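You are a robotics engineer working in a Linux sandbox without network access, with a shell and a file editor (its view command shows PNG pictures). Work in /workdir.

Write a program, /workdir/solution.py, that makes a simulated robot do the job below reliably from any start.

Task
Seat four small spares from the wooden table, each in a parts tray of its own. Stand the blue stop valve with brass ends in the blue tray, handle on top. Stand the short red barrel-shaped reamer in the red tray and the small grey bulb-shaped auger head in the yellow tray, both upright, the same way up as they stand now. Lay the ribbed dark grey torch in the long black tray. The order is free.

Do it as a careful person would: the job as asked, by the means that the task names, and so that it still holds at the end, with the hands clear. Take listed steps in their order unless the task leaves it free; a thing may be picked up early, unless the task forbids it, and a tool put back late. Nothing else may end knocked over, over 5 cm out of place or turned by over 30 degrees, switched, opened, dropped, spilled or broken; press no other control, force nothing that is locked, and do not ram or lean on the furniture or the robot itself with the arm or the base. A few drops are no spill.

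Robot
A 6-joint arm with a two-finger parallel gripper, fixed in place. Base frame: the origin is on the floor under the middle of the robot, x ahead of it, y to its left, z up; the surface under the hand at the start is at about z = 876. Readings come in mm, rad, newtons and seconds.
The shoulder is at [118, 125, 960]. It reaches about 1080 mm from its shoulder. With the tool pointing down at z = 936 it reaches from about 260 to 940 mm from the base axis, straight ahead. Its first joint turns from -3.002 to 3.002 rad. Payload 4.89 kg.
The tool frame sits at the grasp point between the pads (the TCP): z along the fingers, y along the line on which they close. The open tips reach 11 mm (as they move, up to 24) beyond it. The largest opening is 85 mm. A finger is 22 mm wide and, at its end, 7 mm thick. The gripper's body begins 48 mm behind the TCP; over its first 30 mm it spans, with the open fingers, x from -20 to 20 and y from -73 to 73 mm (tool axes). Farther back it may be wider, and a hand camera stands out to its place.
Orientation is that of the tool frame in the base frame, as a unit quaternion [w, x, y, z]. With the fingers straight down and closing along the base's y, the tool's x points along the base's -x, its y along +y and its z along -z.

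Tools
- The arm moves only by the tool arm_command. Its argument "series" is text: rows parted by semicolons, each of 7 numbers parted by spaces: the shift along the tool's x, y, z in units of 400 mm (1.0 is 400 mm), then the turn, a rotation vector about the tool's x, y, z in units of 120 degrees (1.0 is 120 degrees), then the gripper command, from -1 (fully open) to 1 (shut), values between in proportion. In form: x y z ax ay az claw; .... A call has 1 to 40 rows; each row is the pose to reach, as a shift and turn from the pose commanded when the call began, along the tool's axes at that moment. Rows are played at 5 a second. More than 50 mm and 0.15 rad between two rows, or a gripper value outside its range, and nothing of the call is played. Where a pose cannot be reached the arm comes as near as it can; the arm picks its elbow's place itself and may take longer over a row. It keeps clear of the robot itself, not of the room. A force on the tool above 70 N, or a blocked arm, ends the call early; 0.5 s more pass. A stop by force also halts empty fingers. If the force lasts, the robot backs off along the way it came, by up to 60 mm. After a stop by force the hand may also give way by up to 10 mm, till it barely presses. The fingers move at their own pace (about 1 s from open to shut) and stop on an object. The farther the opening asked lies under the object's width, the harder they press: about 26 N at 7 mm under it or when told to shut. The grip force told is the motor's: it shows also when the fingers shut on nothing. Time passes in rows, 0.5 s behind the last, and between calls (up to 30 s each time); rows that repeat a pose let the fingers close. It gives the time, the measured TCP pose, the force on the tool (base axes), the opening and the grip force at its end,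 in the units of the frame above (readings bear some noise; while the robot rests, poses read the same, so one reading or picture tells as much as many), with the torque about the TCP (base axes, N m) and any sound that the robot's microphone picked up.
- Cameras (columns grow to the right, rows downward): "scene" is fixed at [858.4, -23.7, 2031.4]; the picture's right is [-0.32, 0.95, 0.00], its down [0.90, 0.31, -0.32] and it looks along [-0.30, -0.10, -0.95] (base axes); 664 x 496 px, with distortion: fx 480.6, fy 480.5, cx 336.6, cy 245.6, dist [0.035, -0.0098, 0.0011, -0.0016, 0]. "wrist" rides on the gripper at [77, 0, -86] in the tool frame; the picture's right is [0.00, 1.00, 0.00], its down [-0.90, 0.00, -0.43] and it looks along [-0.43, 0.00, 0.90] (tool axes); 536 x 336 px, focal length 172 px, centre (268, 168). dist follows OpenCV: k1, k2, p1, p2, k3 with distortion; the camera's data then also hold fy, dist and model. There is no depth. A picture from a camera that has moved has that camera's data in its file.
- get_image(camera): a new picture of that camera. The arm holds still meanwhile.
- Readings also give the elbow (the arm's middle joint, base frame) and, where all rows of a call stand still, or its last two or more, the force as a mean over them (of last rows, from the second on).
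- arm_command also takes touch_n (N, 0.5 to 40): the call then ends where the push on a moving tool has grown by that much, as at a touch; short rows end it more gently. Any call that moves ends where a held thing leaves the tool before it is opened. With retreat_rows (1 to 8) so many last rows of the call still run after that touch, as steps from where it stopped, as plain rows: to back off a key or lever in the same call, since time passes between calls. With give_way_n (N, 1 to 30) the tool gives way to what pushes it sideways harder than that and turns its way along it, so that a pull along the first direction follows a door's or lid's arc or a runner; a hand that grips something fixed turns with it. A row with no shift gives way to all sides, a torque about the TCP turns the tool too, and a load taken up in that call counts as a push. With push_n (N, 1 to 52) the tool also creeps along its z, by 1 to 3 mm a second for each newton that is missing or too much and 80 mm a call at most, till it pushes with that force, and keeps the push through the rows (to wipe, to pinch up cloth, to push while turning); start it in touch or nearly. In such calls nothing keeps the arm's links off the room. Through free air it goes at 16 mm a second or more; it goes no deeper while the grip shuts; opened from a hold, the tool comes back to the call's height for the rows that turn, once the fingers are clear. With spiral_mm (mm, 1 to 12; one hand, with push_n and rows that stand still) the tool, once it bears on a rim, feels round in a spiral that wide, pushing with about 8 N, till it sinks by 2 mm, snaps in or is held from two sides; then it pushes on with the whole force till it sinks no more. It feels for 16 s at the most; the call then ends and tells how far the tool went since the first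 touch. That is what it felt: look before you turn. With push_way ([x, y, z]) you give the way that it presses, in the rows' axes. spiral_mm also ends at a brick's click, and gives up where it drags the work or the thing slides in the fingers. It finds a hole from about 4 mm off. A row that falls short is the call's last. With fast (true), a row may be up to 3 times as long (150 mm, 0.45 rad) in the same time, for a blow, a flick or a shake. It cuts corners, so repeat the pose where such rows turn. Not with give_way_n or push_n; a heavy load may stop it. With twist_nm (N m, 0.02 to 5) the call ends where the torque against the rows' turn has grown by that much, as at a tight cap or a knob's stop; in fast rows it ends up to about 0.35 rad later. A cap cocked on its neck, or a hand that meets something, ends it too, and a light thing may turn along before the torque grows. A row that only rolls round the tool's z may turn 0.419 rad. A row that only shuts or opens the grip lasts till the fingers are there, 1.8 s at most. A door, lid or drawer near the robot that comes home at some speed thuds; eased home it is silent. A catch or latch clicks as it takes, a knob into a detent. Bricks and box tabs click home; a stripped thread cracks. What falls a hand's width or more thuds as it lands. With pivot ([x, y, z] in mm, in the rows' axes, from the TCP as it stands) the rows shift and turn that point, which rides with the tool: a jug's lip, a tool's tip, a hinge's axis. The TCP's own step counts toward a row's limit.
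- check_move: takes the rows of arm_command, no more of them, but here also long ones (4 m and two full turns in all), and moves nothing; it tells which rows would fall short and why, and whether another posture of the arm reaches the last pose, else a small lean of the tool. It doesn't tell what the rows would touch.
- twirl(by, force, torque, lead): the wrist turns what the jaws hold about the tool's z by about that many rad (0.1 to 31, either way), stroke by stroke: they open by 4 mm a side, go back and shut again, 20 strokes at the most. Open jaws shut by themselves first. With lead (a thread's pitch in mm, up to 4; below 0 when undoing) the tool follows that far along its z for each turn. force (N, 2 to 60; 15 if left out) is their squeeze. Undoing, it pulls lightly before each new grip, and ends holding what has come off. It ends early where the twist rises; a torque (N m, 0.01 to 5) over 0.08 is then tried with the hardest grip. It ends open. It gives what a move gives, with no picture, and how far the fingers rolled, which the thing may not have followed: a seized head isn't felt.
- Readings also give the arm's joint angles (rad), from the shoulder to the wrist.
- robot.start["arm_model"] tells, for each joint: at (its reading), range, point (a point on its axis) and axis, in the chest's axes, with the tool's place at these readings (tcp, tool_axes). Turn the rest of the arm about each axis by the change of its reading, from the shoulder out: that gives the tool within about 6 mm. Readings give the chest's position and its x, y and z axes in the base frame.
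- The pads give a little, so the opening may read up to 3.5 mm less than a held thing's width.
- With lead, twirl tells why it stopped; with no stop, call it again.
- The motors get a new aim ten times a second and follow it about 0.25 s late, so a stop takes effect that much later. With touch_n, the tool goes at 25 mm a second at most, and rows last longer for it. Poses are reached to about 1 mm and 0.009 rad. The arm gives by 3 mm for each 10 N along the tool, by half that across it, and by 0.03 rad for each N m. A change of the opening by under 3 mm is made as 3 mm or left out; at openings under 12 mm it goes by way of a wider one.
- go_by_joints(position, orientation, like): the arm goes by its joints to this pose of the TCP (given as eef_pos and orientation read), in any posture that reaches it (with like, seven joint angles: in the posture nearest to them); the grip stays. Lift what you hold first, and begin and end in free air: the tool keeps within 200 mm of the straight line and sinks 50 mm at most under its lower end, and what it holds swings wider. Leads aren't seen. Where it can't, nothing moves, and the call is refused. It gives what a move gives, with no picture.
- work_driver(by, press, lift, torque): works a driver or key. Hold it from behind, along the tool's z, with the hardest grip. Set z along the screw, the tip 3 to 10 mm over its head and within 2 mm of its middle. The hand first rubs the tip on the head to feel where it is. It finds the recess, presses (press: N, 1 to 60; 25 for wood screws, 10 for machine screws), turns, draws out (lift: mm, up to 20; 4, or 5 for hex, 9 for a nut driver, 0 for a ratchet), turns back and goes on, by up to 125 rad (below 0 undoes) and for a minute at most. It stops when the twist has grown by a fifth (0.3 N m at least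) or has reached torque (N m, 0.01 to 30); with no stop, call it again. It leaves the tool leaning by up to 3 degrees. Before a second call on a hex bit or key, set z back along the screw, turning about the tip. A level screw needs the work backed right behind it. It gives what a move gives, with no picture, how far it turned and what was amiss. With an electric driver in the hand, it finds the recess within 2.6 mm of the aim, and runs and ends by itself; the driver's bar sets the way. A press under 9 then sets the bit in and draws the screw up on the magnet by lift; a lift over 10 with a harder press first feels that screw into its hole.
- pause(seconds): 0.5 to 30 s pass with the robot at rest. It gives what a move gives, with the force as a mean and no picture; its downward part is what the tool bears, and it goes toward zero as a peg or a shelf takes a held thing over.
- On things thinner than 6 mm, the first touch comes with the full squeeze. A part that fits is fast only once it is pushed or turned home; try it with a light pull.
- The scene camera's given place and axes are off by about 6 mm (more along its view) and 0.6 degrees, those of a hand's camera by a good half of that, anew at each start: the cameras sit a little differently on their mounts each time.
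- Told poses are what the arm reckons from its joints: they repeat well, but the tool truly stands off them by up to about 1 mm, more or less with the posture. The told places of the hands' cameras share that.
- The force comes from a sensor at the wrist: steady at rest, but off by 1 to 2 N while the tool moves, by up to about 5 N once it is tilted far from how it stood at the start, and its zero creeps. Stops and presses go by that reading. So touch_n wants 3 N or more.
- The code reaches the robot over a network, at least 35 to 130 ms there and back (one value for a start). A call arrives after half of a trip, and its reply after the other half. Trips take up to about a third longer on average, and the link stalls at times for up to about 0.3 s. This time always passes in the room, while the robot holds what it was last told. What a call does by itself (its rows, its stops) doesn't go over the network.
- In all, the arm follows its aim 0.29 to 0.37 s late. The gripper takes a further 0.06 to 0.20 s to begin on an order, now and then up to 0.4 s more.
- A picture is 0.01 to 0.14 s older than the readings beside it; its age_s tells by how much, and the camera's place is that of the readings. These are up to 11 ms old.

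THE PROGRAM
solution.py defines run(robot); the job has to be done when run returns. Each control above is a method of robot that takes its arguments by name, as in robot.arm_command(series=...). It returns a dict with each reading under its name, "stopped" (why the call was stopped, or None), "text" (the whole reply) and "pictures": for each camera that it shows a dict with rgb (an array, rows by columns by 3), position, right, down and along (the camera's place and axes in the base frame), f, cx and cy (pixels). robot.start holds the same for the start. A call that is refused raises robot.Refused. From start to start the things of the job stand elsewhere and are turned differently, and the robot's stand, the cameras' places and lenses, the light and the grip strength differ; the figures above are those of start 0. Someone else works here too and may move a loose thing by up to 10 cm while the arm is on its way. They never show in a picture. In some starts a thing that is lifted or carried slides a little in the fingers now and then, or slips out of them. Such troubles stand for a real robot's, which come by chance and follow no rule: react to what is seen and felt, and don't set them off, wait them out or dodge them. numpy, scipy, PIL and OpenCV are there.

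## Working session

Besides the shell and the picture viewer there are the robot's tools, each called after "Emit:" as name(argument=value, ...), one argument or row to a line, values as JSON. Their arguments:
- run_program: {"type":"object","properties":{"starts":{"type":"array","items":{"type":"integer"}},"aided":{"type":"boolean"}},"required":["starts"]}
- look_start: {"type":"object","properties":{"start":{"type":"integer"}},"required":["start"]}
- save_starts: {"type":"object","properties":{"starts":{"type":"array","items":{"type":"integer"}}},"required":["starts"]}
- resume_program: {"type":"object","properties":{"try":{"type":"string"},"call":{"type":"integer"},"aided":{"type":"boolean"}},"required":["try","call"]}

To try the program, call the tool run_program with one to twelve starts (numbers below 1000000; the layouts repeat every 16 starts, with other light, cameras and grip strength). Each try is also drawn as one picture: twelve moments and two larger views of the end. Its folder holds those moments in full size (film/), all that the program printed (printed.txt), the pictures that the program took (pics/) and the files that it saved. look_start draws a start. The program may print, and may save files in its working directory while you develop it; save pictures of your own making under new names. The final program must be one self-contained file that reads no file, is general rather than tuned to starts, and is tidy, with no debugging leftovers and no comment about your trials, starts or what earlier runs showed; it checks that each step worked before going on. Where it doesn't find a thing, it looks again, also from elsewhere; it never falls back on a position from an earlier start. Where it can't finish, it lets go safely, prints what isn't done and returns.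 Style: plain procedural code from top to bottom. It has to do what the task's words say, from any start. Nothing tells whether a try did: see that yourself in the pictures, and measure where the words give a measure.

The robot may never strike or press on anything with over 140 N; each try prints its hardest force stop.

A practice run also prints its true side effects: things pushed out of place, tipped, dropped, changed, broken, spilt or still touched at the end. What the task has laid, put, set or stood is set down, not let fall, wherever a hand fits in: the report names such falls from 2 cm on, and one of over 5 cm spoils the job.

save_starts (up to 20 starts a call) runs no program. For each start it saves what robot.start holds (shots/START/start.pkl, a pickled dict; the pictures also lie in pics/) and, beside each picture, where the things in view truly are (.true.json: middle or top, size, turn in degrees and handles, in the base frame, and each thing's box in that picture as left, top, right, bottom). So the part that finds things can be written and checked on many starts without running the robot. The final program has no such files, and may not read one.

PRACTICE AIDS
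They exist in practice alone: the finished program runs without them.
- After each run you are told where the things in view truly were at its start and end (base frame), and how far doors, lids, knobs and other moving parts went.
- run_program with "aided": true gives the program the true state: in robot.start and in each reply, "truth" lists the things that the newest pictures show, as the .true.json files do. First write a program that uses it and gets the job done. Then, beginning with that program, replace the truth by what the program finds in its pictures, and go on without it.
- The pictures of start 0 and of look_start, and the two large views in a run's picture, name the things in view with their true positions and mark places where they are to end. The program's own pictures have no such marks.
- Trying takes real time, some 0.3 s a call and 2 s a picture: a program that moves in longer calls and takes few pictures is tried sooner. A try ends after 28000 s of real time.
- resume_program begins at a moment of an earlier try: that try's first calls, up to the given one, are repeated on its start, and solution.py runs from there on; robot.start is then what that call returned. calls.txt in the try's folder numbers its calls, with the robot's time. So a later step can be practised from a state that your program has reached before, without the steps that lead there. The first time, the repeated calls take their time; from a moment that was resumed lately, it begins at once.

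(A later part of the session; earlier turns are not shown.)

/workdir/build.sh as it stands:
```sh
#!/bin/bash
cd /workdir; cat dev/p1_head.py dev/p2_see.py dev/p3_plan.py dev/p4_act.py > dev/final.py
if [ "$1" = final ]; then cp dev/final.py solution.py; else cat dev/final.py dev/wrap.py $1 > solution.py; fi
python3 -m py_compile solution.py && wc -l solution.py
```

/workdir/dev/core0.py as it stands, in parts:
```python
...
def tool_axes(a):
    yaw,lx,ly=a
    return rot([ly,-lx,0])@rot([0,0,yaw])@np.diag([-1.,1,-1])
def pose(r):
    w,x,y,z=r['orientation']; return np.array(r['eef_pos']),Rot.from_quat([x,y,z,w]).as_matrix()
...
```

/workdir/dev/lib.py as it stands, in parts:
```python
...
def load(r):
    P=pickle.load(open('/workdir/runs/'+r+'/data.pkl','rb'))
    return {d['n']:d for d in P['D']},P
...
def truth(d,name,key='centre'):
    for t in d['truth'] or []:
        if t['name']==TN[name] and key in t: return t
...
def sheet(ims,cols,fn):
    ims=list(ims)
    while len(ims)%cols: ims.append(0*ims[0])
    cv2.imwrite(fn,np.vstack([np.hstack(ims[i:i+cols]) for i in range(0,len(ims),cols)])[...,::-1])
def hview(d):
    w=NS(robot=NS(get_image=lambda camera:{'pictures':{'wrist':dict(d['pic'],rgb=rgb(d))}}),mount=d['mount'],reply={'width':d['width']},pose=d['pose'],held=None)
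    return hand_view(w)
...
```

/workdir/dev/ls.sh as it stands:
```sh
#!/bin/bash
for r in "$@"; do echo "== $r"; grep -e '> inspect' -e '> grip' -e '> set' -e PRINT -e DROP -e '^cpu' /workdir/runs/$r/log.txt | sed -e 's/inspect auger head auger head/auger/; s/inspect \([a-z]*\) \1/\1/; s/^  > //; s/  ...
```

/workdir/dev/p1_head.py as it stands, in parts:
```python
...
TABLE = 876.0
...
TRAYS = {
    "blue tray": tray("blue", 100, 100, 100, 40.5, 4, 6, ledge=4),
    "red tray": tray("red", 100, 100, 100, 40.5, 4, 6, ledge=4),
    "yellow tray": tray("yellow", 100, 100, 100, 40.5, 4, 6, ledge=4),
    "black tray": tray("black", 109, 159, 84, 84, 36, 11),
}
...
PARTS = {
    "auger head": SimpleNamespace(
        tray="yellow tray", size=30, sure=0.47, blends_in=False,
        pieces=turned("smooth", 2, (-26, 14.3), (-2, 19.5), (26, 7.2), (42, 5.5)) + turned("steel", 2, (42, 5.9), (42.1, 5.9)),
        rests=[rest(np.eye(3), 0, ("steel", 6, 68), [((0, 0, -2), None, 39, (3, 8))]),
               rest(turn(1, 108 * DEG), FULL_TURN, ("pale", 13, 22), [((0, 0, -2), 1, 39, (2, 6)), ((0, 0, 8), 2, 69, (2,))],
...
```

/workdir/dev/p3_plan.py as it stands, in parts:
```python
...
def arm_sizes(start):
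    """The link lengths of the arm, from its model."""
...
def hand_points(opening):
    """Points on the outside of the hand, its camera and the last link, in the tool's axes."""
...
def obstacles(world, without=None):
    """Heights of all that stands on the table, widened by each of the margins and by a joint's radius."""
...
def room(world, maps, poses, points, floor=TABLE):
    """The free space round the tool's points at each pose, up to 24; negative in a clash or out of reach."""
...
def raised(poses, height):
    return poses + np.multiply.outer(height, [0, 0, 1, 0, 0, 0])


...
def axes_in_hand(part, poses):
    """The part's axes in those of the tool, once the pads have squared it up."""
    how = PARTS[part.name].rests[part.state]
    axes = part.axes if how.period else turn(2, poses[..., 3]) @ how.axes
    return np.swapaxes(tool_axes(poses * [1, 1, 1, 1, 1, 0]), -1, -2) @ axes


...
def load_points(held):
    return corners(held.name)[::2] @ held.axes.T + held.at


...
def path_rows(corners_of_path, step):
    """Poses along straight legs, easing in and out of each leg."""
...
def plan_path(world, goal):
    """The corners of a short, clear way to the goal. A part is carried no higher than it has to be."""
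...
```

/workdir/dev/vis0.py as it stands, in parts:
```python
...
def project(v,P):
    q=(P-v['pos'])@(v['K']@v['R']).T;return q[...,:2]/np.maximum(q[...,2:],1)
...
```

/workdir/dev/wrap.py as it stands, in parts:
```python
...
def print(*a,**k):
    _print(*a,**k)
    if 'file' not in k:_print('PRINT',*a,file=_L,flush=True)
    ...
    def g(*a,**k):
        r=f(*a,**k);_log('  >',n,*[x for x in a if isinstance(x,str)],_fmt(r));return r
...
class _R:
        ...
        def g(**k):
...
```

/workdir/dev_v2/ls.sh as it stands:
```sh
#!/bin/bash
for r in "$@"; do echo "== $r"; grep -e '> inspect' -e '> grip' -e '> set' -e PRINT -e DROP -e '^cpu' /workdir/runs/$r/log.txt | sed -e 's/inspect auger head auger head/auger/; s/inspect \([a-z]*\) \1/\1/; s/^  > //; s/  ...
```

```bash
cd /workdir; grep -n "" runs/017_start48/log.txt | awk -F: '/DROP valve 7/{f=1} f{print; n++} n>62{exit}' | grep -v "> search" | cut -c1-210
```

```text
186:DROP valve 7 15 [ 581.7  -94.6 1110. ]
187:125 arm move<travel<deliver<seat t328.8 [529.7, -111.2, 1109.8] w 0.0 g 35.2 F [0.4, 0.0, -1.0]  mean force: [0.54, -0.06, -0.88]
188:126 arm set_opening<check_hold<move<travel t330.0 [529.7, -111.2, 1109.8] w 0.0 g 35.0 F [0.7, -0.1, -1.2]  mean force: [0.54, -0.06, -0.93]
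189:PRINT valve: it slipped out of the fingers
190:127 arm back_off<seat<seat t332.4 [529.4, -111.4, 1169.6] w 0.0 g 35.0 F [-0.2, -0.4, -0.8] 
191:128 arm move<travel<look<close_views t334.6 [523.4, -122.4, 1038.4] w 0.0 g 35.0 F [0.4, -0.4, -0.5] 
192:129 arm set_opening<look<close_views<inspect t337.0 [523.4, -122.4, 1038.3] w 85.2 g 0.0 F [0.3, -0.3, -0.7]  mean force: [0.2, -0.27, -0.56]
193:130 IMG wrist hand_view<look<close_views<inspect valve:[614.0, -107.0, 922.0] y87 t111
194:131 arm move<look<close_views<inspect t338.9 [518.7, -79.5, 1038.3] w 85.2 g 0.0 F [0.8, -0.7, -0.7] 
195:132 IMG wrist hand_view<look<close_views<inspect valve:[614.0, -107.0, 922.0] y87 t111
196:  > trays [blue tray s0 0.66 at [441.6 -72.6 876. ] yaw 23 err [ 0.6 -3.6]]
198:  > inspect valve valve s3 0.64 at [614.1 -97.6 925.9] yaw 266 err [0.1 9.4] z922 t111
199:  > grip pose [ 614.7 -123.6  974. ] [-94. -65. -24.] space 3.6 lift 47 open 64.0 rights True
200:133 arm move<travel<pick_up<pick_up t366.2 [635.8, -124.4, 1020.7] w 85.2 g 0.1 F [-0.7, -1.4, 0.3] 
201:134 arm set_opening<pick_up<pick_up<seat t367.8 [635.8, -124.4, 1020.8] w 64.5 g 0.2 F [-1.0, -1.4, 0.2]  mean force: [-0.95, -1.54, 0.47]
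202:135 IMG wrist hand_view<pick_up<pick_up<seat valve:[614.0, -107.0, 922.0] y87 t111
203:  > refine valve s3 0.53 at [616.1 -94.6 925.9] yaw 267 err [ 2.1 12.4] z922 t111
204:136 arm feel_down<pick_up<pick_up<seat t371.4 [614.0, -124.1, 973.9] w 64.5 g 0.1 F [-0.6, -1.9, 0.6] 
205:137 arm set_opening<pick_up<pick_up<seat t373.1 [614.2, -123.6, 974.2] w 22.0 g 13.5 F [-0.2, -1.1, 0.7] stopped in row 2: the held thing left the tool; the commande mean force: [-0.85, -1.8, 1.44]
206:138 arm set_opening<pick_up<pick_up<seat t374.9 [614.3, -123.5, 974.3] w 64.5 g 0.0 F [-0.4, -1.4, 0.6]  mean force: [-0.24, -1.66, 0.74]
207:PRINT valve: the fingers did not close on it
208:139 arm back_off<seat<seat t377.3 [614.2, -123.7, 1033.9] w 64.5 g 0.0 F [-0.9, -1.6, 0.5] 
209:140 arm move<travel<look<close_views t381.5 [626.1, -161.0, 1038.5] w 64.5 g 0.1 F [-0.3, 0.0, -0.7] 
210:141 arm set_opening<look<close_views<inspect t383.1 [626.1, -161.0, 1038.5] w 85.2 g 0.1 F [-0.2, -0.2, -0.4]  mean force: [-0.14, -0.14, -0.34]
211:142 IMG wrist hand_view<look<close_views<inspect valve:[603.0, -105.0, 923.0] y40 t110 auger head:[684.0, -380.0, 914.0] y138 t0
212:143 arm move<look<close_views<inspect t384.9 [583.6, -154.7, 1038.0] w 85.2 g 0.0 F [0.1, 0.1, -0.5] 
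213:144 IMG wrist hand_view<look<close_views<inspect valve:[603.0, -105.0, 923.0] y40 t110 auger head:[684.0, -380.0, 914.0] y138 t0
214:  > trays [blue tray s0 0.57 at [442.5 -70.1 876. ] yaw 24 err [ 2.5 -1.1]]
216:145 arm move<travel<look<close_views t402.3 [619.4, -107.6, 1050.2] w 85.2 g 0.0 F [-0.5, -0.8, -0.7] 
217:146 IMG wrist hand_view<look<close_views<inspect valve:[603.0, -105.0, 923.0] y40 t110
218:147 arm move<look<close_views<inspect t404.1 [585.9, -80.5, 1050.0] w 85.2 g 0.0 F [0.3, -0.5, 0.0] 
219:148 IMG wrist hand_view<look<close_views<inspect valve:[603.0, -105.0, 923.0] y40 t110
221:  > trays []
222:  > refine valve s3 0.35 at [604.7 -97.8 925.9] yaw 220 err [1.7 7.2] z923 t110
223:  > refine valve s4 0.33 at [ 591.7 -104.8  921. ] yaw 40 err [-11.3   0.2] z923 t110
224:  > refine valve s4 0.30 at [ 591.7 -104.8  921. ] yaw 232 err [-11.3   0.2] z923 t110
225:  > inspect valve valve s3 0.55 at [600.7 -96.8 925.9] yaw 232 err [-2.3  8.2] z923 t110
226:  > grip pose [ 592.7 -106.9  965.2] [51.7  0.   0. ] space -2.1 lift 47 open 64.0 rights False
227:149 arm move<travel<pick_up<pick_up t409.6 [592.3, -107.2, 1012.3] w 64.5 g 0.1 F [0.1, 0.3, -0.6] 
228:150 IMG wrist hand_view<pick_up<pick_up<seat valve:[603.0, -105.0, 923.0] y40 t110
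229:  > refine valve s3 0.26 at [594.7 -92.8 925.9] yaw 240 err [-8.3 12.2] z923 t110
230:PRINT valve: it is no longer where it was seen
231:151 arm back_off<seat<seat t412.3 [592.5, -107.4, 1072.7] w 64.5 g 0.1 F [-0.5, -0.4, -1.1] 
232:152 arm move<travel<look<close_views t414.3 [655.9, -63.2, 1037.0] w 64.5 g 0.0 F [-0.1, -0.1, -0.1] 
233:153 arm set_opening<look<close_views<inspect t415.9 [655.8, -63.3, 1037.1] w 85.2 g 0.0 F [-0.3, 0.1, -0.1]  mean force: [-0.2, -0.06, 0.0]
234:154 IMG wrist hand_view<look<close_views<inspect valve:[603.0, -105.0, 923.0] y40 t110 reamer:[894.0, 3.0, 901.0] y-25 t0
235:155 arm move<look<close_views<inspect t417.7 [622.6, -35.4, 1037.9] w 85.2 g 0.0 F [-0.1, 0.2, -0.8] 
236:156 IMG wrist hand_view<look<close_views<inspect valve:[603.0, -105.0, 923.0] y40 t110
238:  > trays []
240:157 arm move<travel<look<close_views t439.8 [577.5, -87.5, 1050.7] w 85.2 g 0.1 F [0.4, 0.5, -0.8] 
241:158 IMG wrist hand_view<look<close_views<inspect valve:[603.0, -105.0, 923.0] y40 t110
242:159 arm move<look<close_views<inspect t441.6 [610.4, -115.7, 1049.8] w 85.2 g 0.1 F [0.1, -0.1, -0.6] 
243:160 IMG wrist hand_view<look<close_views<inspect valve:[603.0, -105.0, 923.0] y40 t110
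244:  > trays [blue tray s0 0.51 at [491.  -44.3 876. ] yaw 22 err [51.  24.7]]
245:  > refine valve s4 0.00 at [ 592.1 -103.8  921. ] yaw 232 err [-10.9   1.2] z923 t110
246:  > refine valve s4 0.00 at [ 591.6 -103.3  921. ] yaw 41 err [-11.4   1.7] z923 t110
247:  > refine valve s3 0.00 at [592.1 -91.3 925.9] yaw 270 err [-10.9  13.7] z923 t110
248:  > inspect valve valve s4 0.54 at [ 592.1 -103.8  921. ] yaw 232 err [-10.9   1.2] z923 t110
```

```bash
cd /workdir; grep -n "" runs/017_start41/log.txt | awk -F: '/grip pose \[634/{f=1} f{print; n++} n>48{exit}' | grep -v "> search" | cut -c1-190
```

```text
236:  > grip pose [634.  118.6 905.8] [-66.7  40.   -8. ] space 10.9 lift 56 open 70.0 rights True
237:159 arm move<travel<pick_up<pick_up t362.2 [640.2, 121.8, 961.0] w 70.5 g 0.0 F [0.5, -1.1, 1.2] 
238:160 IMG wrist hand_view<pick_up<pick_up<seat valve:[655.0, 64.0, 897.0] y24 t98
239:  > refine valve s2 0.64 at [661.5  52.7 897.8] yaw 205 err [  6.5 -11.3] z897 t98
240:161 arm feel_down<pick_up<pick_up<seat t365.7 [634.1, 118.4, 906.3] w 70.5 g 0.1 F [0.9, 0.0, 1.0] 
241:162 arm set_opening<pick_up<pick_up<seat t367.3 [634.1, 118.6, 906.7] w 51.2 g 35.0 F [0.3, -0.2, 1.0]  mean force: [0.42, -0.1, 1.28]
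242:163 arm move<pick_up<pick_up<seat t369.0 [634.6, 117.8, 936.5] w 50.8 g 35.0 F [0.4, -0.5, -0.6] 
243:164 arm move<travel<deliver<seat t376.4 [411.4, -102.4, 1090.9] w 50.4 g 32.9 F [-0.5, -0.7, -2.6] 
244:165 IMG wrist hand_view<deliver<seat<seat valve:[382.0, -66.0, 1042.0] y36 t34
246:  > trays []
247:  > set pose [ 411.4 -103.   970.4] [-53.9 -57.    0. ] space 12.0 lift 112 state 0 False
248:166 arm feel_down<set_down<set_down<deliver t380.8 [412.1, -102.6, 1040.7] w 50.4 g 33.0 F [-0.1, -0.5, -3.4] stopped in row 13: the force on the tool changed by as much 
249:PRINT valve: it touched something on its way down
250:167 arm move<travel<deliver<seat t386.1 [654.5, -115.2, 1000.3] w 50.4 g 33.2 F [-0.2, -0.8, -2.6] 
251:  > set pose [ 655.3 -114.   966.4] [-53.8 -57.    0. ] space 24.0 lift 112 state 0 False
252:168 arm feel_down<set_down<set_down<deliver t389.5 [655.0, -114.5, 970.4] w 50.4 g 33.1 F [-0.4, -0.6, -1.8] stopped in row 14: the force on the tool changed by as much 
253:169 arm set_opening<let_go<set_down<set_down t390.9 [655.0, -114.6, 970.4] w 70.9 g 0.0 F [-0.7, -1.0, -1.2]  mean force: [-0.54, -0.81, -1.4]
254:170 arm move<set_down<set_down<deliver t394.0 [654.7, -114.5, 1082.1] w 71.2 g 0.0 F [-0.3, -0.5, -1.7] 
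255:171 arm move<travel<look<close_views t396.8 [663.0, -161.6, 1038.6] w 71.2 g 0.1 F [-0.2, -0.1, -0.5] 
256:172 arm set_opening<look<close_views<inspect t398.2 [663.0, -161.6, 1038.6] w 85.2 g 0.0 F [-0.3, -0.1, -0.5]  mean force: [-0.29, -0.24, -0.26]
257:173 IMG wrist hand_view<look<close_views<inspect valve:[614.0, -83.0, 908.0] y47 t0 auger head:[671.0, -373.0, 914.0] y-173 t0
258:174 arm move<look<close_views<inspect t399.8 [698.8, -136.1, 1037.6] w 85.2 g 0.0 F [0.0, -0.7, -0.5] 
259:175 IMG wrist hand_view<look<close_views<inspect valve:[614.0, -83.0, 908.0] y47 t0 auger head:[671.0, -373.0, 914.0] y-173 t0
260:  > trays []
262:  > inspect valve valve s0 0.64 at [616. -82. 898.] yaw 46 err [2. 1.] z908 t0
263:  > grip pose [616. -82. 939.] [-133.7    0.     0. ] space 24.0 lift 67 open 48.0 rights True
264:176 arm move<travel<pick_up<pick_up t413.2 [616.0, -82.7, 1006.1] w 48.0 g 0.1 F [0.0, -0.2, -0.5] 
265:177 IMG wrist hand_view<pick_up<pick_up<seat valve:[614.0, -83.0, 908.0] y47 t0
266:  > refine valve s0 0.46 at [616. -83. 898.] yaw 46 err [2. 0.] z908 t0
267:178 arm feel_down<pick_up<pick_up<seat t415.8 [615.8, -81.8, 975.4] w 48.0 g 0.3 F [0.0, -0.2, 1.0] stopped in row 9: the force on the tool changed by as much a
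268:PRINT valve: the hand touched something on its way down
269:179 arm back_off<seat<seat t418.0 [615.9, -82.0, 1034.9] w 48.0 g 0.0 F [-0.4, -0.3, -0.3] 
270:180 arm move<travel<look<close_views t419.9 [562.3, -117.0, 1038.3] w 48.0 g 0.2 F [0.1, -0.5, -0.6] 
271:181 arm set_opening<look<close_views<inspect t421.5 [562.3, -116.9, 1038.3] w 84.8 g 0.1 F [0.2, -0.4, -0.6]  mean force: [0.06, -0.29, -0.63]
272:182 IMG wrist hand_view<look<close_views<inspect valve:[584.0, -81.0, 908.0] y43 t0
273:183 arm move<look<close_views<inspect t423.1 [595.7, -143.5, 1037.7] w 84.8 g 0.0 F [0.0, -0.6, -0.6] 
274:184 IMG wrist hand_view<look<close_views<inspect valve:[584.0, -81.0, 908.0] y43 t0 auger head:[671.0, -373.0, 914.0] y-173 t0
275:  > trays [blue tray s0 0.75 at [ 417.8 -124.8  876. ] yaw 0 err [-0.2  1.2]]
277:  > inspect valve valve s0 0.67 at [584.2 -81.5 898. ] yaw 42 err [ 0.2 -0.5] z908 t0
278:  > grip pose [585.8 -80.  940.6] [-137.7   10.     0. ] space 18.0 lift 67 open 48.0 rights True
279:185 arm move<travel<pick_up<pick_up t436.6 [585.9, -80.3, 1007.9] w 48.0 g 0.0 F [0.3, -0.8, -0.2] 
280:186 IMG wrist hand_view<pick_up<pick_up<seat valve:[584.0, -81.0, 908.0] y43 t0
281:  > refine valve s0 0.50 at [584.7 -81.  898. ] yaw 41 err [0.7 0. ] z908 t0
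282:187 arm feel_down<pick_up<pick_up<seat t440.5 [585.7, -79.6, 940.0] w 48.0 g 0.1 F [0.5, -1.0, -0.2] 
283:188 arm set_opening<pick_up<pick_up<seat t442.1 [585.7, -79.6, 940.0] w 36.8 g 33.0 F [0.3, -0.8, -0.3]  mean force: [0.33, -0.76, -0.04]
284:189 arm set_opening<pick_up<pick_up<seat t443.6 [585.7, -79.6, 940.1] w 48.4 g 0.1 F [0.4, -0.8, -0.3]  mean force: [0.33, -0.77, -0.34]
```

```bash
cd /workdir; cat > dev/t37.py <<'E'
exec(open('/workdir/dev/lib.py').read())
for r in sys.argv[1:]:
    D,P=load(r);last={}
    for n,d in D.items():
        for k in TRAYS:
            t=truth(d,k,'top')
            if t:
                p=np.array([*t['top'][:2],t['yaw']])
                if k in last and abs(p-last[k][1]).max()>6: print(r,k,'moved between',last[k][0],n,last[k][1],p)
                last[k]=(n,p)
E
python3 dev/t37.py 017_start48 017_start42 017_start46 017_start44; awk '/^(7[0-9]|8[0-9]|9[0-9]|1[01][0-9]) /||/^DROP|grip pose|set pose|PRINT/' runs/017_start48/log.txt | grep -v IMG | sed -n 1,48p | cut -c1-150 | grep -v "look<"
cat > dev/t33.py <<'E'
exec(open('/workdir/dev/lib.py').read())
ims=[]
for a in sys.argv[1:]:
    r,n,name=a.split(':');D,P=load(r);name='auger head' if name=='auger' else name
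    if n[0]=='@':
        c=[(np.linalg.norm((np.array(truth(d,name)['centre'])-d['pic']['position'])*[2,2,1]),k) for k,d in D.items() if k>int(n[1:]) and d['cam']=='wrist' and truth(d,name)];n=min(c)[1]
    d=D[int(n)];v=hview(d);t=truth(d,name);print(a,n,t['centre'],t['tilt'],t['yaw'],d['who'])
    u=project(v,np.array(t['centre'],float));ims.append(cv2.resize(cv2.getRectSubPix(v.rgb,(200,160),tuple(map(float,u))),None,fx=2,fy=2,interpolation=cv2.INTER_CUBIC))
sheet(ims,4,'dev/o.png')
E
grep -h "DROP torch" -B1 runs/017_start44/log.txt | cut -c1-60;  python3 dev/t33.py 017_start40:@30:auger 017_start44:@205:torch 017_start48:130:valve 017_start48:142:valve
```

```text
017_start48 blue tray moved between 59 68 [ 420. -129.  -90.] [441. -69. -67.]
017_start48 red tray moved between 59 68 [420. 110. -90.] [411. 151. -81.]
017_start42 yellow tray moved between 57 59 [ 671. -369.  -90.] [ 643. -375.  -90.]
017_start46 blue tray moved between 130 138 [ 420. -130.  -89.] [ 425. -146.  -89.]
  > grip pose [ 641.1 -214.8  903.5] [-98.6  10.    0. ] space 17.5 lift 79 open 59.0 rights True
DROP auger head 7 15 [ 640.1 -268.4 1040. ]
PRINT auger head: it slipped out of the fingers
  > grip pose [ 560.9 -235.6  906.8] [-174.7    0.     4. ] space -3.6 lift 52 open 48.0 rights False
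PRINT auger head: the hand touched something on its way down
  > grip pose [ 551.3 -238.5  897. ] [-84.7 -15.    0. ] space -2.4 lift 52 open 85.0 rights False
  > set pose [ 643.7 -149.7  897.7] [-193.1  -15.     0. ] space 24.0 lift 60 state 1 False
  > grip pose [ 643.5 -150.1  902. ] [-103.7   45.     0. ] space 16.8 lift 52 open 59.0 rights True
71 arm move<travel<pick_up<pick_up t180.1 [643.4, -150.4, 954.1] w 58.8 g 0.1 F [2.8, 0.1, 1.0] 
73 arm feel_down<pick_up<pick_up<seat t183.6 [643.9, -150.1, 902.4] w 58.8 g 0.1 F [1.9, 0.5, 1.1] 
74 arm set_opening<pick_up<pick_up<seat t185.4 [643.8, -150.1, 902.6] w 39.2 g 42.4 F [2.3, 0.5, 1.0]  mean force: [2.03, 0.56, 0.84]
75 arm move<pick_up<pick_up<seat t187.2 [643.8, -149.7, 932.1] w 39.2 g 42.8 F [2.4, 0.0, -0.2] 
76 arm move<travel<deliver<seat t195.5 [649.1, -7.9, 937.9] w 39.2 g 42.7 F [-1.4, -1.1, 0.6] 
  > set pose [649.6  -7.9 904.3] [-60. -63.   0.] space 16.5 lift 88 state 0 False
77 arm feel_down<set_down<set_down<deliver t199.3 [649.7, -8.1, 905.4] w 39.2 g 42.8 F [-1.4, -1.2, 1.7] stopped in row 16: the force on the tool chan
78 arm set_opening<let_go<set_down<set_down t201.1 [649.7, -8.1, 905.4] w 59.5 g 0.1 F [-1.2, -1.6, 1.6]  mean force: [-1.2, -1.44, 1.49]
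79 arm move<set_down<set_down<deliver t203.9 [649.3, -8.0, 993.1] w 59.5 g 0.1 F [-0.7, -1.3, 1.2] 
  > grip pose [646.5   2.  901.9] [-59.8   0.    0. ] space 24.0 lift 79 open 59.0 rights True
85 arm move<travel<pick_up<pick_up t215.9 [646.2, 3.0, 981.6] w 59.2 g 0.0 F [0.1, -0.1, 0.2] 
87 arm feel_down<pick_up<pick_up<seat t220.4 [647.0, 1.9, 901.7] w 59.2 g 0.0 F [-0.7, -0.1, 0.2] 
88 arm set_opening<pick_up<pick_up<seat t222.2 [646.9, 2.0, 901.9] w 38.8 g 43.1 F [-0.5, -0.4, 0.4]  mean force: [-0.32, -0.13, 0.46]
89 arm move<pick_up<pick_up<seat t224.0 [646.9, 2.1, 931.9] w 38.8 g 42.7 F [0.4, 0.1, -1.1] 
90 arm move<travel<deliver<seat t230.0 [681.7, -379.7, 1027.7] w 38.8 g 42.4 F [0.4, 0.1, -1.4] 
  > set pose [ 682.8 -379.4  905.9] [-42.6  -0.    0. ] space 18.0 lift 88 state 0 True
92 arm move<set_down<set_down<deliver t233.1 [682.8, -379.5, 935.7] w 38.8 g 43.1 F [0.2, -0.2, -0.8] 
93 arm feel_down<set_down<set_down<deliver t236.9 [683.4, -379.1, 906.0] w 38.8 g 42.6 F [-0.5, -0.4, -0.2] stopped in row 15: the force on the tool c
94 arm set_opening<let_go<set_down<set_down t238.5 [683.4, -379.1, 906.0] w 59.2 g 0.0 F [-0.3, -0.3, -0.2]  mean force: [-0.24, -0.25, -0.07]
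95 arm move<set_down<set_down<deliver t241.3 [683.1, -379.0, 994.1] w 59.2 g 0.0 F [0.2, 0.0, -0.4] 
  > grip pose [916.1 -98.4 939.9] [-88.7   5.    0. ] space 24.0 lift 67 open 48.0 rights True
105 arm move<travel<pick_up<pick_up t266.8 [915.5, -98.2, 1006.9] w 48.5 g 0.0 F [0.7, -0.3, -0.6] 
107 arm feel_down<pick_up<pick_up<seat t270.9 [916.5, -98.6, 940.2] w 48.5 g 0.2 F [0.2, 0.1, -0.5] 
108 arm set_opening<pick_up<pick_up<seat t272.7 [916.4, -98.6, 939.8] w 29.2 g 43.7 F [0.5, 0.2, -0.6]  mean force: [0.16, 0.06, -0.62]
109 arm move<pick_up<pick_up<seat t274.5 [916.6, -98.6, 969.8] w 29.2 g 43.6 F [0.2, 0.1, -2.4] 
110 arm move<travel<deliver<seat t279.5 [522.4, -102.8, 1068.6] w 36.8 g 0.0 F [0.5, -0.4, -1.0]  heard: thud
DROP valve 15 25 [ 578.7  -89.4 1070. ]
111 arm move<travel<deliver<seat t281.3 [522.6, -102.8, 1068.6] w 0.0 g 35.2 F [0.9, -0.3, -0.7]  mean force: [0.76, -0.41, -0.78]
112 arm set_opening<check_hold<move<travel t282.4 [522.6, -102.8, 1068.6] w 0.0 g 35.3 F [0.5, -0.3, -0.7]  mean force: [0.7, -0.42, -0.75]
PRINT valve: it slipped out of the fingers
113 arm back_off<seat<seat t284.9 [522.6, -103.4, 1128.7] w 0.0 g 35.5 F [-0.1, -0.4, -1.0] 
169 arm move<travel<deliver<seat t487.0 [484.7, -477.1, 1070
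DROP torch 11 21 [ 543.1 -495.3 1070. ]
017_start40:@30:auger 32 [624.0, -45.0, 910.0] 0 -52.0 hand_view<pick_up<pick_up<seat
017_start44:@205:torch 206 [580.0, -537.0, 931.0] 90 146.0 hand_view<look<close_views<inspect
017_start48:130:valve 130 [614.0, -107.0, 922.0] 111 87.0 hand_view<look<close_views<inspect
017_start48:142:valve 142 [603.0, -105.0, 923.0] 110 40.0 hand_view<look<close_views<inspect
```

View /workdir/dev/o.png

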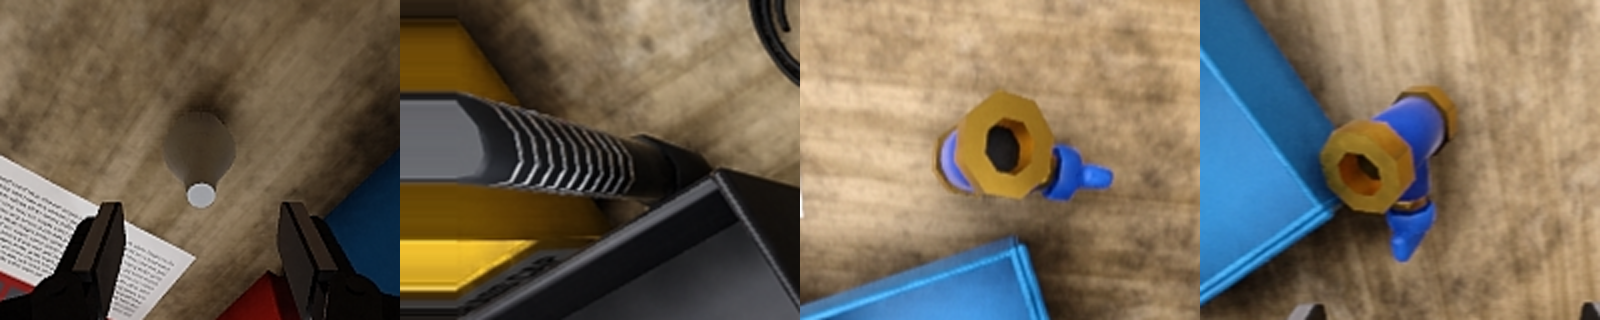

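```bash
cd /workdir; awk '/^57 /{f=1} /^69 /{exit} f' runs/017_start48/log.txt | grep -v "> search" | cut -c1-170; echo; awk '/^52 /{f=1} /^63 /{exit} f' runs/017_start42/log.txt | grep -v "> search" | cut -c1-170; echo;  awk '/^130 /{f=1} /^139 /{exit} f' runs/017_start46/log.txt | grep -v "> search" | cut -c1-170; python3 dev/t33.py 017_start40:@42:auger 017_start48:59:auger 017_start48:68:auger 017_start42:57:auger
```

```text
57 IMG wrist hand_view<look<close_views<inspect auger head:[551.0, -239.0, 892.0] y12 t108
  > trays [blue tray s0 0.80 at [ 418.3 -129.3  876. ] yaw 0 err [-1.7  0.7] | yellow tray s0 0.55 at [ 672.5 -369.4  876. ] yaw 271 err [1.5 2.6] | black tray s0 0.56 at
  > inspect auger head auger head s1 0.63 at [ 558.7 -236.4  894.6] yaw 185 err [7.7 2.6] z892 t108
  > grip pose [ 551.3 -238.5  897. ] [-84.7 -15.    0. ] space -2.4 lift 52 open 85.0 rights False
58 arm move<travel<pick_up<pick_up t140.2 [551.3, -238.3, 948.9] w 85.2 g 0.0 F [-1.0, -0.2, -0.6] 
59 IMG wrist hand_view<pick_up<pick_up<seat auger head:[551.0, -239.0, 892.0] y12 t108
  > refine auger head s1 0.55 at [ 558.2 -234.9  894.6] yaw 187 err [7.2 4.1] z892 t108
60 arm feel_down<pick_up<pick_up<seat t143.7 [551.4, -238.2, 897.0] w 85.2 g 0.0 F [-0.9, -0.3, -0.2] 
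61 arm set_opening<pick_up<pick_up<seat t145.5 [551.3, -238.5, 897.7] w 70.5 g 42.0 F [-1.2, -0.3, 2.8]  mean force: [-1.04, -0.33, 1.65]
62 arm move<pick_up<pick_up<seat t147.3 [551.4, -238.4, 927.0] w 70.5 g 42.5 F [-0.1, -0.3, -0.4] 
63 arm move<travel<deliver<seat t157.8 [643.8, -150.0, 932.2] w 70.5 g 42.1 F [0.2, 0.1, -1.1] 
  > set pose [ 643.7 -149.7  897.7] [-193.1  -15.     0. ] space 24.0 lift 60 state 1 False
64 arm feel_down<set_down<set_down<deliver t161.9 [643.5, -149.8, 897.8] w 70.5 g 42.0 F [0.5, -0.2, 0.3] stopped in row 17: the force on the tool changed by as much 
65 arm set_opening<let_go<set_down<set_down t163.5 [643.5, -149.8, 897.8] w 84.8 g 0.0 F [0.8, 0.0, -0.4]  mean force: [0.71, -0.02, -0.11]
66 arm move<set_down<set_down<deliver t165.9 [643.1, -149.4, 958.0] w 84.8 g 0.0 F [0.4, -0.1, -0.6] 
67 arm move<travel<look<close_views t167.9 [591.1, -114.3, 1038.2] w 84.8 g 0.1 F [0.5, -0.2, -0.5] 
68 IMG wrist hand_view<look<close_views<inspect auger head:[645.0, -149.0, 892.0] y-104 t107

52 arm back_off<seat<seat t129.9 [642.2, -245.3, 1129.5] w 0.0 g 26.1 F [-0.9, 1.0, -1.0] 
53 arm move<travel<look<close_views t132.8 [707.3, -318.8, 1041.8] w 0.0 g 26.1 F [-0.4, 0.7, 0.1] 
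54 arm set_opening<look<close_views<inspect t135.2 [707.2, -318.8, 1041.9] w 85.3 g 0.1 F [0.0, 1.0, -0.1]  mean force: [-0.04, 0.56, 0.01]
55 IMG wrist hand_view<look<close_views<inspect auger head:[743.0, -329.0, 896.0] y-168 t108
56 arm move<look<close_views<inspect t136.9 [720.2, -361.1, 1041.5] w 85.3 g 0.0 F [0.5, 0.6, -1.3] 
57 IMG wrist hand_view<look<close_views<inspect auger head:[743.0, -329.0, 896.0] y-168 t108 torch:[713.0, -588.0, 895.0] y-130 t4
  > trays [yellow tray s0 0.72 at [ 665.1 -370.   876. ] yaw 0 err [-5.9 -1. ]]
  > inspect auger head auger head s1 0.81 at [ 740.3 -336.9  898.6] yaw 101 err [-2.7 -7.9] z896 t108
  > grip pose [ 740.6 -338.7  908.9] [101.   0.   0.] space -1.2 lift 52 open 59.0 rights False
58 arm move<travel<pick_up<pick_up t146.5 [740.9, -338.6, 962.5] w 64.5 g 0.4 F [0.4, 0.8, 3.2] 
59 IMG wrist hand_view<pick_up<pick_up<seat auger head:[678.0, -327.0, 896.0] y-45 t108
  > refine auger head s1 0.12 at [ 739.8 -332.4  898.6] yaw 98 err [61.8 -5.4] z896 t108
PRINT auger head: it is no longer where it was seen
60 arm back_off<seat<seat t149.1 [740.6, -338.4, 1021.3] w 59.2 g 0.1 F [0.2, 0.4, -1.1] 
61 arm move<travel<look<close_views t151.1 [681.7, -291.4, 1042.3] w 59.2 g 0.1 F [1.2, 0.0, -0.8] 
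62 arm set_opening<look<close_views<inspect t152.9 [681.7, -291.5, 1042.3] w 85.3 g 0.0 F [1.3, -0.1, -0.6]  mean force: [1.17, -0.1, -0.79]

130 IMG wrist hand_view<pick_up<pick_up<seat valve:[396.0, -77.0, 925.0] y-86 t111
  > refine valve s4 0.30 at [402.6 -52.7 925. ] yaw 11 err [ 6.6 24.3] z925 t111
131 arm feel_down<pick_up<pick_up<seat t333.7 [411.9, -60.0, 980.8] w 64.0 g 0.0 F [0.0, 0.6, 0.7] 
132 arm set_opening<pick_up<pick_up<seat t336.1 [412.2, -57.2, 995.4] w 6.1 g 35.5 F [-3.5, 8.8, 48.7]  mean force: [-2.26, 7.11, 32.1]
133 arm set_opening<pick_up<pick_up<seat t338.6 [413.4, -57.7, 994.8] w 64.8 g 0.0 F [0.3, 0.1, 0.5]  mean force: [0.06, 0.37, 0.45]
PRINT valve: the fingers did not close on it
134 arm back_off<seat<seat t340.9 [411.0, -58.7, 1040.4] w 64.8 g 0.1 F [-0.5, 0.4, -0.5] 
135 arm back_off<seat<seat t342.9 [410.8, -58.3, 1080.8] w 64.8 g 0.0 F [0.1, -0.1, 0.0] 
136 arm move<travel<look<close_views t345.6 [460.6, -79.6, 1041.9] w 64.8 g 0.1 F [-0.1, 0.4, 0.4] 
137 arm set_opening<look<close_views<inspect t347.1 [460.6, -79.5, 1042.0] w 85.1 g 0.0 F [0.0, 0.5, 0.2]  mean force: [-0.02, 0.43, 0.32]
138 IMG wrist hand_view<look<close_views<inspect valve:[399.0, -105.0, 901.0] y-71 t98
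017_start40:@42:auger 154 [597.0, -425.0, 896.0] 108 -11.0 hand_view<pick_up<pick_up<seat
017_start48:59:auger 59 [551.0, -239.0, 892.0] 108 12.0 hand_view<pick_up<pick_up<seat
017_start48:68:auger 68 [645.0, -149.0, 892.0] 107 -104.0 hand_view<look<close_views<inspect
017_start42:57:auger 57 [743.0, -329.0, 896.0] 108 -168.0 hand_view<look<close_views<inspect
```

View /workdir/dev/o.png

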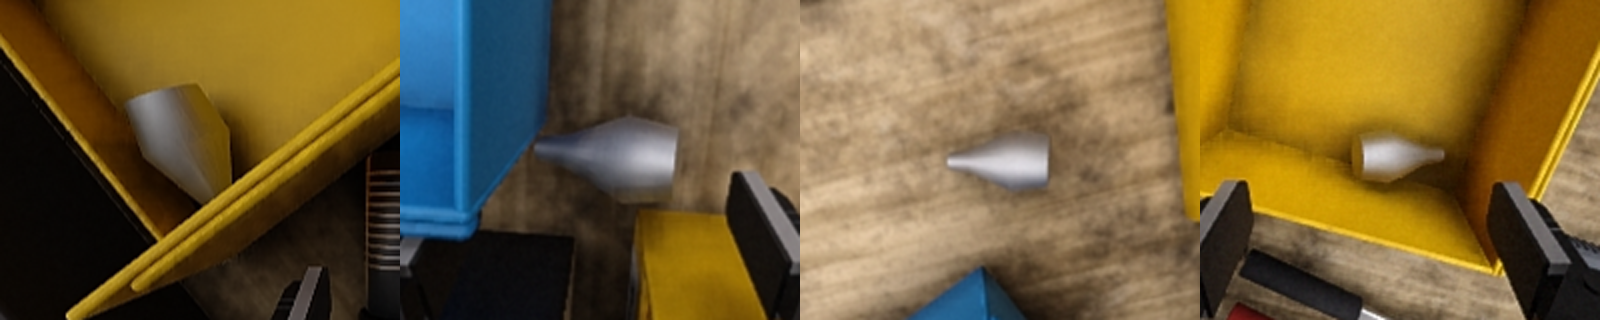

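```bash
cd /workdir; ./build.sh > /dev/null; cat > dev/t38.py <<'E'
exec(open('/workdir/dev/lib.py').read())
D,P=load('017_start48');d=D[59]
w=NS(arm=arm_sizes(P['start']),heights=P['clutter'].copy(),things={k:NS(**v) for k,v in d['things'].items()},opening=0,reply={'width':70.5},failed=[])
part=w.things.pop('auger head');pose=np.r_[551.3,-238.5,897.7,np.radians([-84.7,-15,0])];w.pose=pose;w.axes=tool_axes(pose)
axes=axes_in_hand(part,pose);g=PARTS['auger head'].rests[1].grips[1]
at=(part.at+part.axes@g.point-pose[:3])@w.axes-axes@g.point
w.held=NS(name='auger head',at=at*[1,0,1],axes=axes,sag=0,width=70.5);w.pose=raised(pose,30)
goal=np.r_[643.7,-149.7,931.7,np.radians([-193.1,-15,0])]
path=plan_path(w,goal);print(np.array(path)[:,:3])
maps=np.maximum(obstacles(w),TABLE);pts=np.vstack([hand_points(70.5),load_points(w.held)])
for p in (path,[w.pose,raised(w.pose,90),raised(goal,85),goal]):
    rows=path_rows(p,15);print(room(w,maps,rows,pts))
E
python3 dev/t38.py; for r in runs/01[4567]*; do [ -f $r/log.txt ] && dev/ls.sh ${r#runs/} | grep -A1 -E "^grip.*space (-|[0-3] )" | grep -v "^--" | paste - - | sed "s/^/${r#runs/} /" | cut -c1-170; done
```

```text
[[ 551.3 -238.5  927.7]
 [ 551.3 -238.5  927.7]
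 [ 643.7 -149.7  931.7]
 [ 643.7 -149.7  931.7]]
[-6.3 -9.  -5.4 -4.2 -4.5 -2.7 -2.4 -1.2  3.  -0.3  3.   3.   9.  18.  24.  24.  24.  24.  24. ]
[-3.3 -3.  -2.1 -2.1 -0.6  2.8  6.8 14.1 18.  18.  18.  18.  18.  18.  18.  24.  24.  24.  24.  24.  24.  24.  24.  24.  24.  24.  24.  24.  24.  24.  24.  24.  24.  24.  24.  24.  24. ]
014_start3 grip [756 -176 913] [69 -60 -24 ] space 3 open 59 r True	set [637 -20 906] [70 48 -0 ] space 15 state 0 False
014_start5 grip [622 -263 912] [-39 -30 12 ] space -2 open 59 r False	set [638 -82 909] [-128 -30 0 ] space 12 state 1 False
014_start6 grip [679 -246 908] [4 0 8] space -2 open 59 r False	PRINT auger: it is no longer where it was seen
014_start6 grip [522 572 917] [60 0 -12] space 3 open 70 r False	PRINT reamer: it is no longer where it was seen
014_start6 grip [521 573 912] [61 0 -18 ] space 3 open 70 r False	PRINT reamer: the hand touched something on its way down
014_start6 grip [516 573 909] [-114 0 12 ] space 3 open 70 r False	PRINT reamer: it is no longer where it was seen
014_start6 grip [527 580 902] [-102 0 0 ] space 3 open 70 r False	PRINT reamer: it is no longer where it was seen
014_start6 grip [519 578 903] [-102 5 0] space 3 open 70 r False	PRINT reamer: it is no longer where it was seen
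014_start6 grip [520 576 905] [-113 0 4 ] space 3 open 70 r False	PRINT reamer: it is no longer where it was seen
014_start6 grip [514 572 907] [-116 0 8] space 2 open 70 r False	PRINT reamer: it is no longer where it was seen
014_start6 grip [516 579 903] [-91 5 0 ] space 3 open 70 r False	PRINT reamer: it is no longer where it was seen
014_start6 grip [516 580 903] [68 -10 0 ] space 3 open 70 r False	PRINT reamer: the hand touched something on its way down
014_start6 grip [512 573 906] [-114 -5 -4 ] space -0 open 70 r False	PRINT reamer: it is no longer where it was seen
014_start6 grip [521 587 916] [61 -5 -8 ] space 3 open 70 r False	PRINT reamer: it is no longer where it was seen
014_start6 grip [512 573 907] [65 -15 -4 ] space 2 open 70 r False	PRINT reamer: it is no longer where it was seen
014_start6 grip [513 576 908] [65 -5 -8 ] space 2 open 70 r False	PRINT reamer: the hand touched something on its way down
014_start6 grip [515 582 912] [-81 0 0 ] space 3 open 70 r False	PRINT reamer: it is no longer where it was seen
014_start6 grip [513 580 912] [-81 0 0 ] space 3 open 70 r False	PRINT reamer: the hand touched something on its way down
014_start6 grip [510 582 903] [88 -10 0 ] space 3 open 70 r False	PRINT reamer: the hand touched something on its way down
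014_start6 grip [512 583 902] [98 0 0 ] space -1 open 70 r False	PRINT reamer: it is no longer where it was seen
014_start6 grip [511 582 913] [98 -5 0 ] space 3 open 70 r False	PRINT reamer: the hand touched something on its way down
014_start6 grip [506 586 914] [98 -20 0 ] space 3 open 70 r False	PRINT reamer: the hand touched something on its way down
014_start6 grip [504 578 905] [68 -30 0 ] space 3 open 70 r False	PRINT reamer: the hand touched something on its way down
014_start6 grip [503 583 913] [79 -5 0 ] space 3 open 70 r False	PRINT reamer: the hand touched something on its way down
014_start6 grip [500 577 908] [-110 5 8 ] space 3 open 70 r False	PRINT reamer: the hand touched something on its way down
014_start6 grip [499 577 906] [-107 -5 4 ] space -0 open 70 r False	PRINT reamer: it is no longer where it was seen
014_start6 grip [339 60 929] [9 -10 -24 ] space -1 open 70 r False	PRINT reamer: it is no longer where it was seen
015_start18 grip [641 -465 912] [-155 -35 -12 ] space 3 open 52 r False	set [418 -406 949] [-153 -35 0 ] space 18 state 0 True
017_start42 grip [722 -417 911] [-41 35 0] space 3 open 59 r False	PRINT auger: it slipped out of the fingers
017_start42 grip [740 -338 908] [101 0 0] space -1 open 59 r False	PRINT auger: it is no longer where it was seen
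017_start43 grip [726 -388 907] [-47 30 0 ] space -2 open 48 r False	set [645 -31 903] [94 30 0] space 24 state 1 False
017_start46 grip [404 -63 967] [3 0 0] space -2 open 64 r False	PRINT valve: it is no longer where it was seen
017_start46 grip [402 -56 967] [4 0 0] space -3 open 64 r False	PRINT valve: the fingers did not close on it
017_start46 grip [411 -59 980] [15 -25 24] space 2 open 64 r False	PRINT valve: the fingers did not close on it
017_start48 grip [560 -235 906] [-174 0 4 ] space -3 open 48 r False	PRINT auger: the hand touched something on its way down
017_start48 grip [551 -238 897 ] [-84 -15 0 ] space -2 open 85 r False	set [643 -149 897] [-193 -15 0 ] space 24 state 1 False
017_start48 grip [614 -123 974 ] [-94 -65 -24] space 3 open 64 r True	PRINT valve: the fingers did not close on it
017_start48 grip [592 -106 965] [51 0 0 ] space -2 open 64 r False	PRINT valve: it is no longer where it was seen
017_start50 grip [507 -215 911] [84 0 -24 ] space -1 open 85 r False	PRINT auger: it is no longer where it was seen
017_start50 grip [507 -215 911] [84 0 -24 ] space -1 open 85 r False	set [645 50 911] [154 -0 0 ] space 24 state 1 False
```

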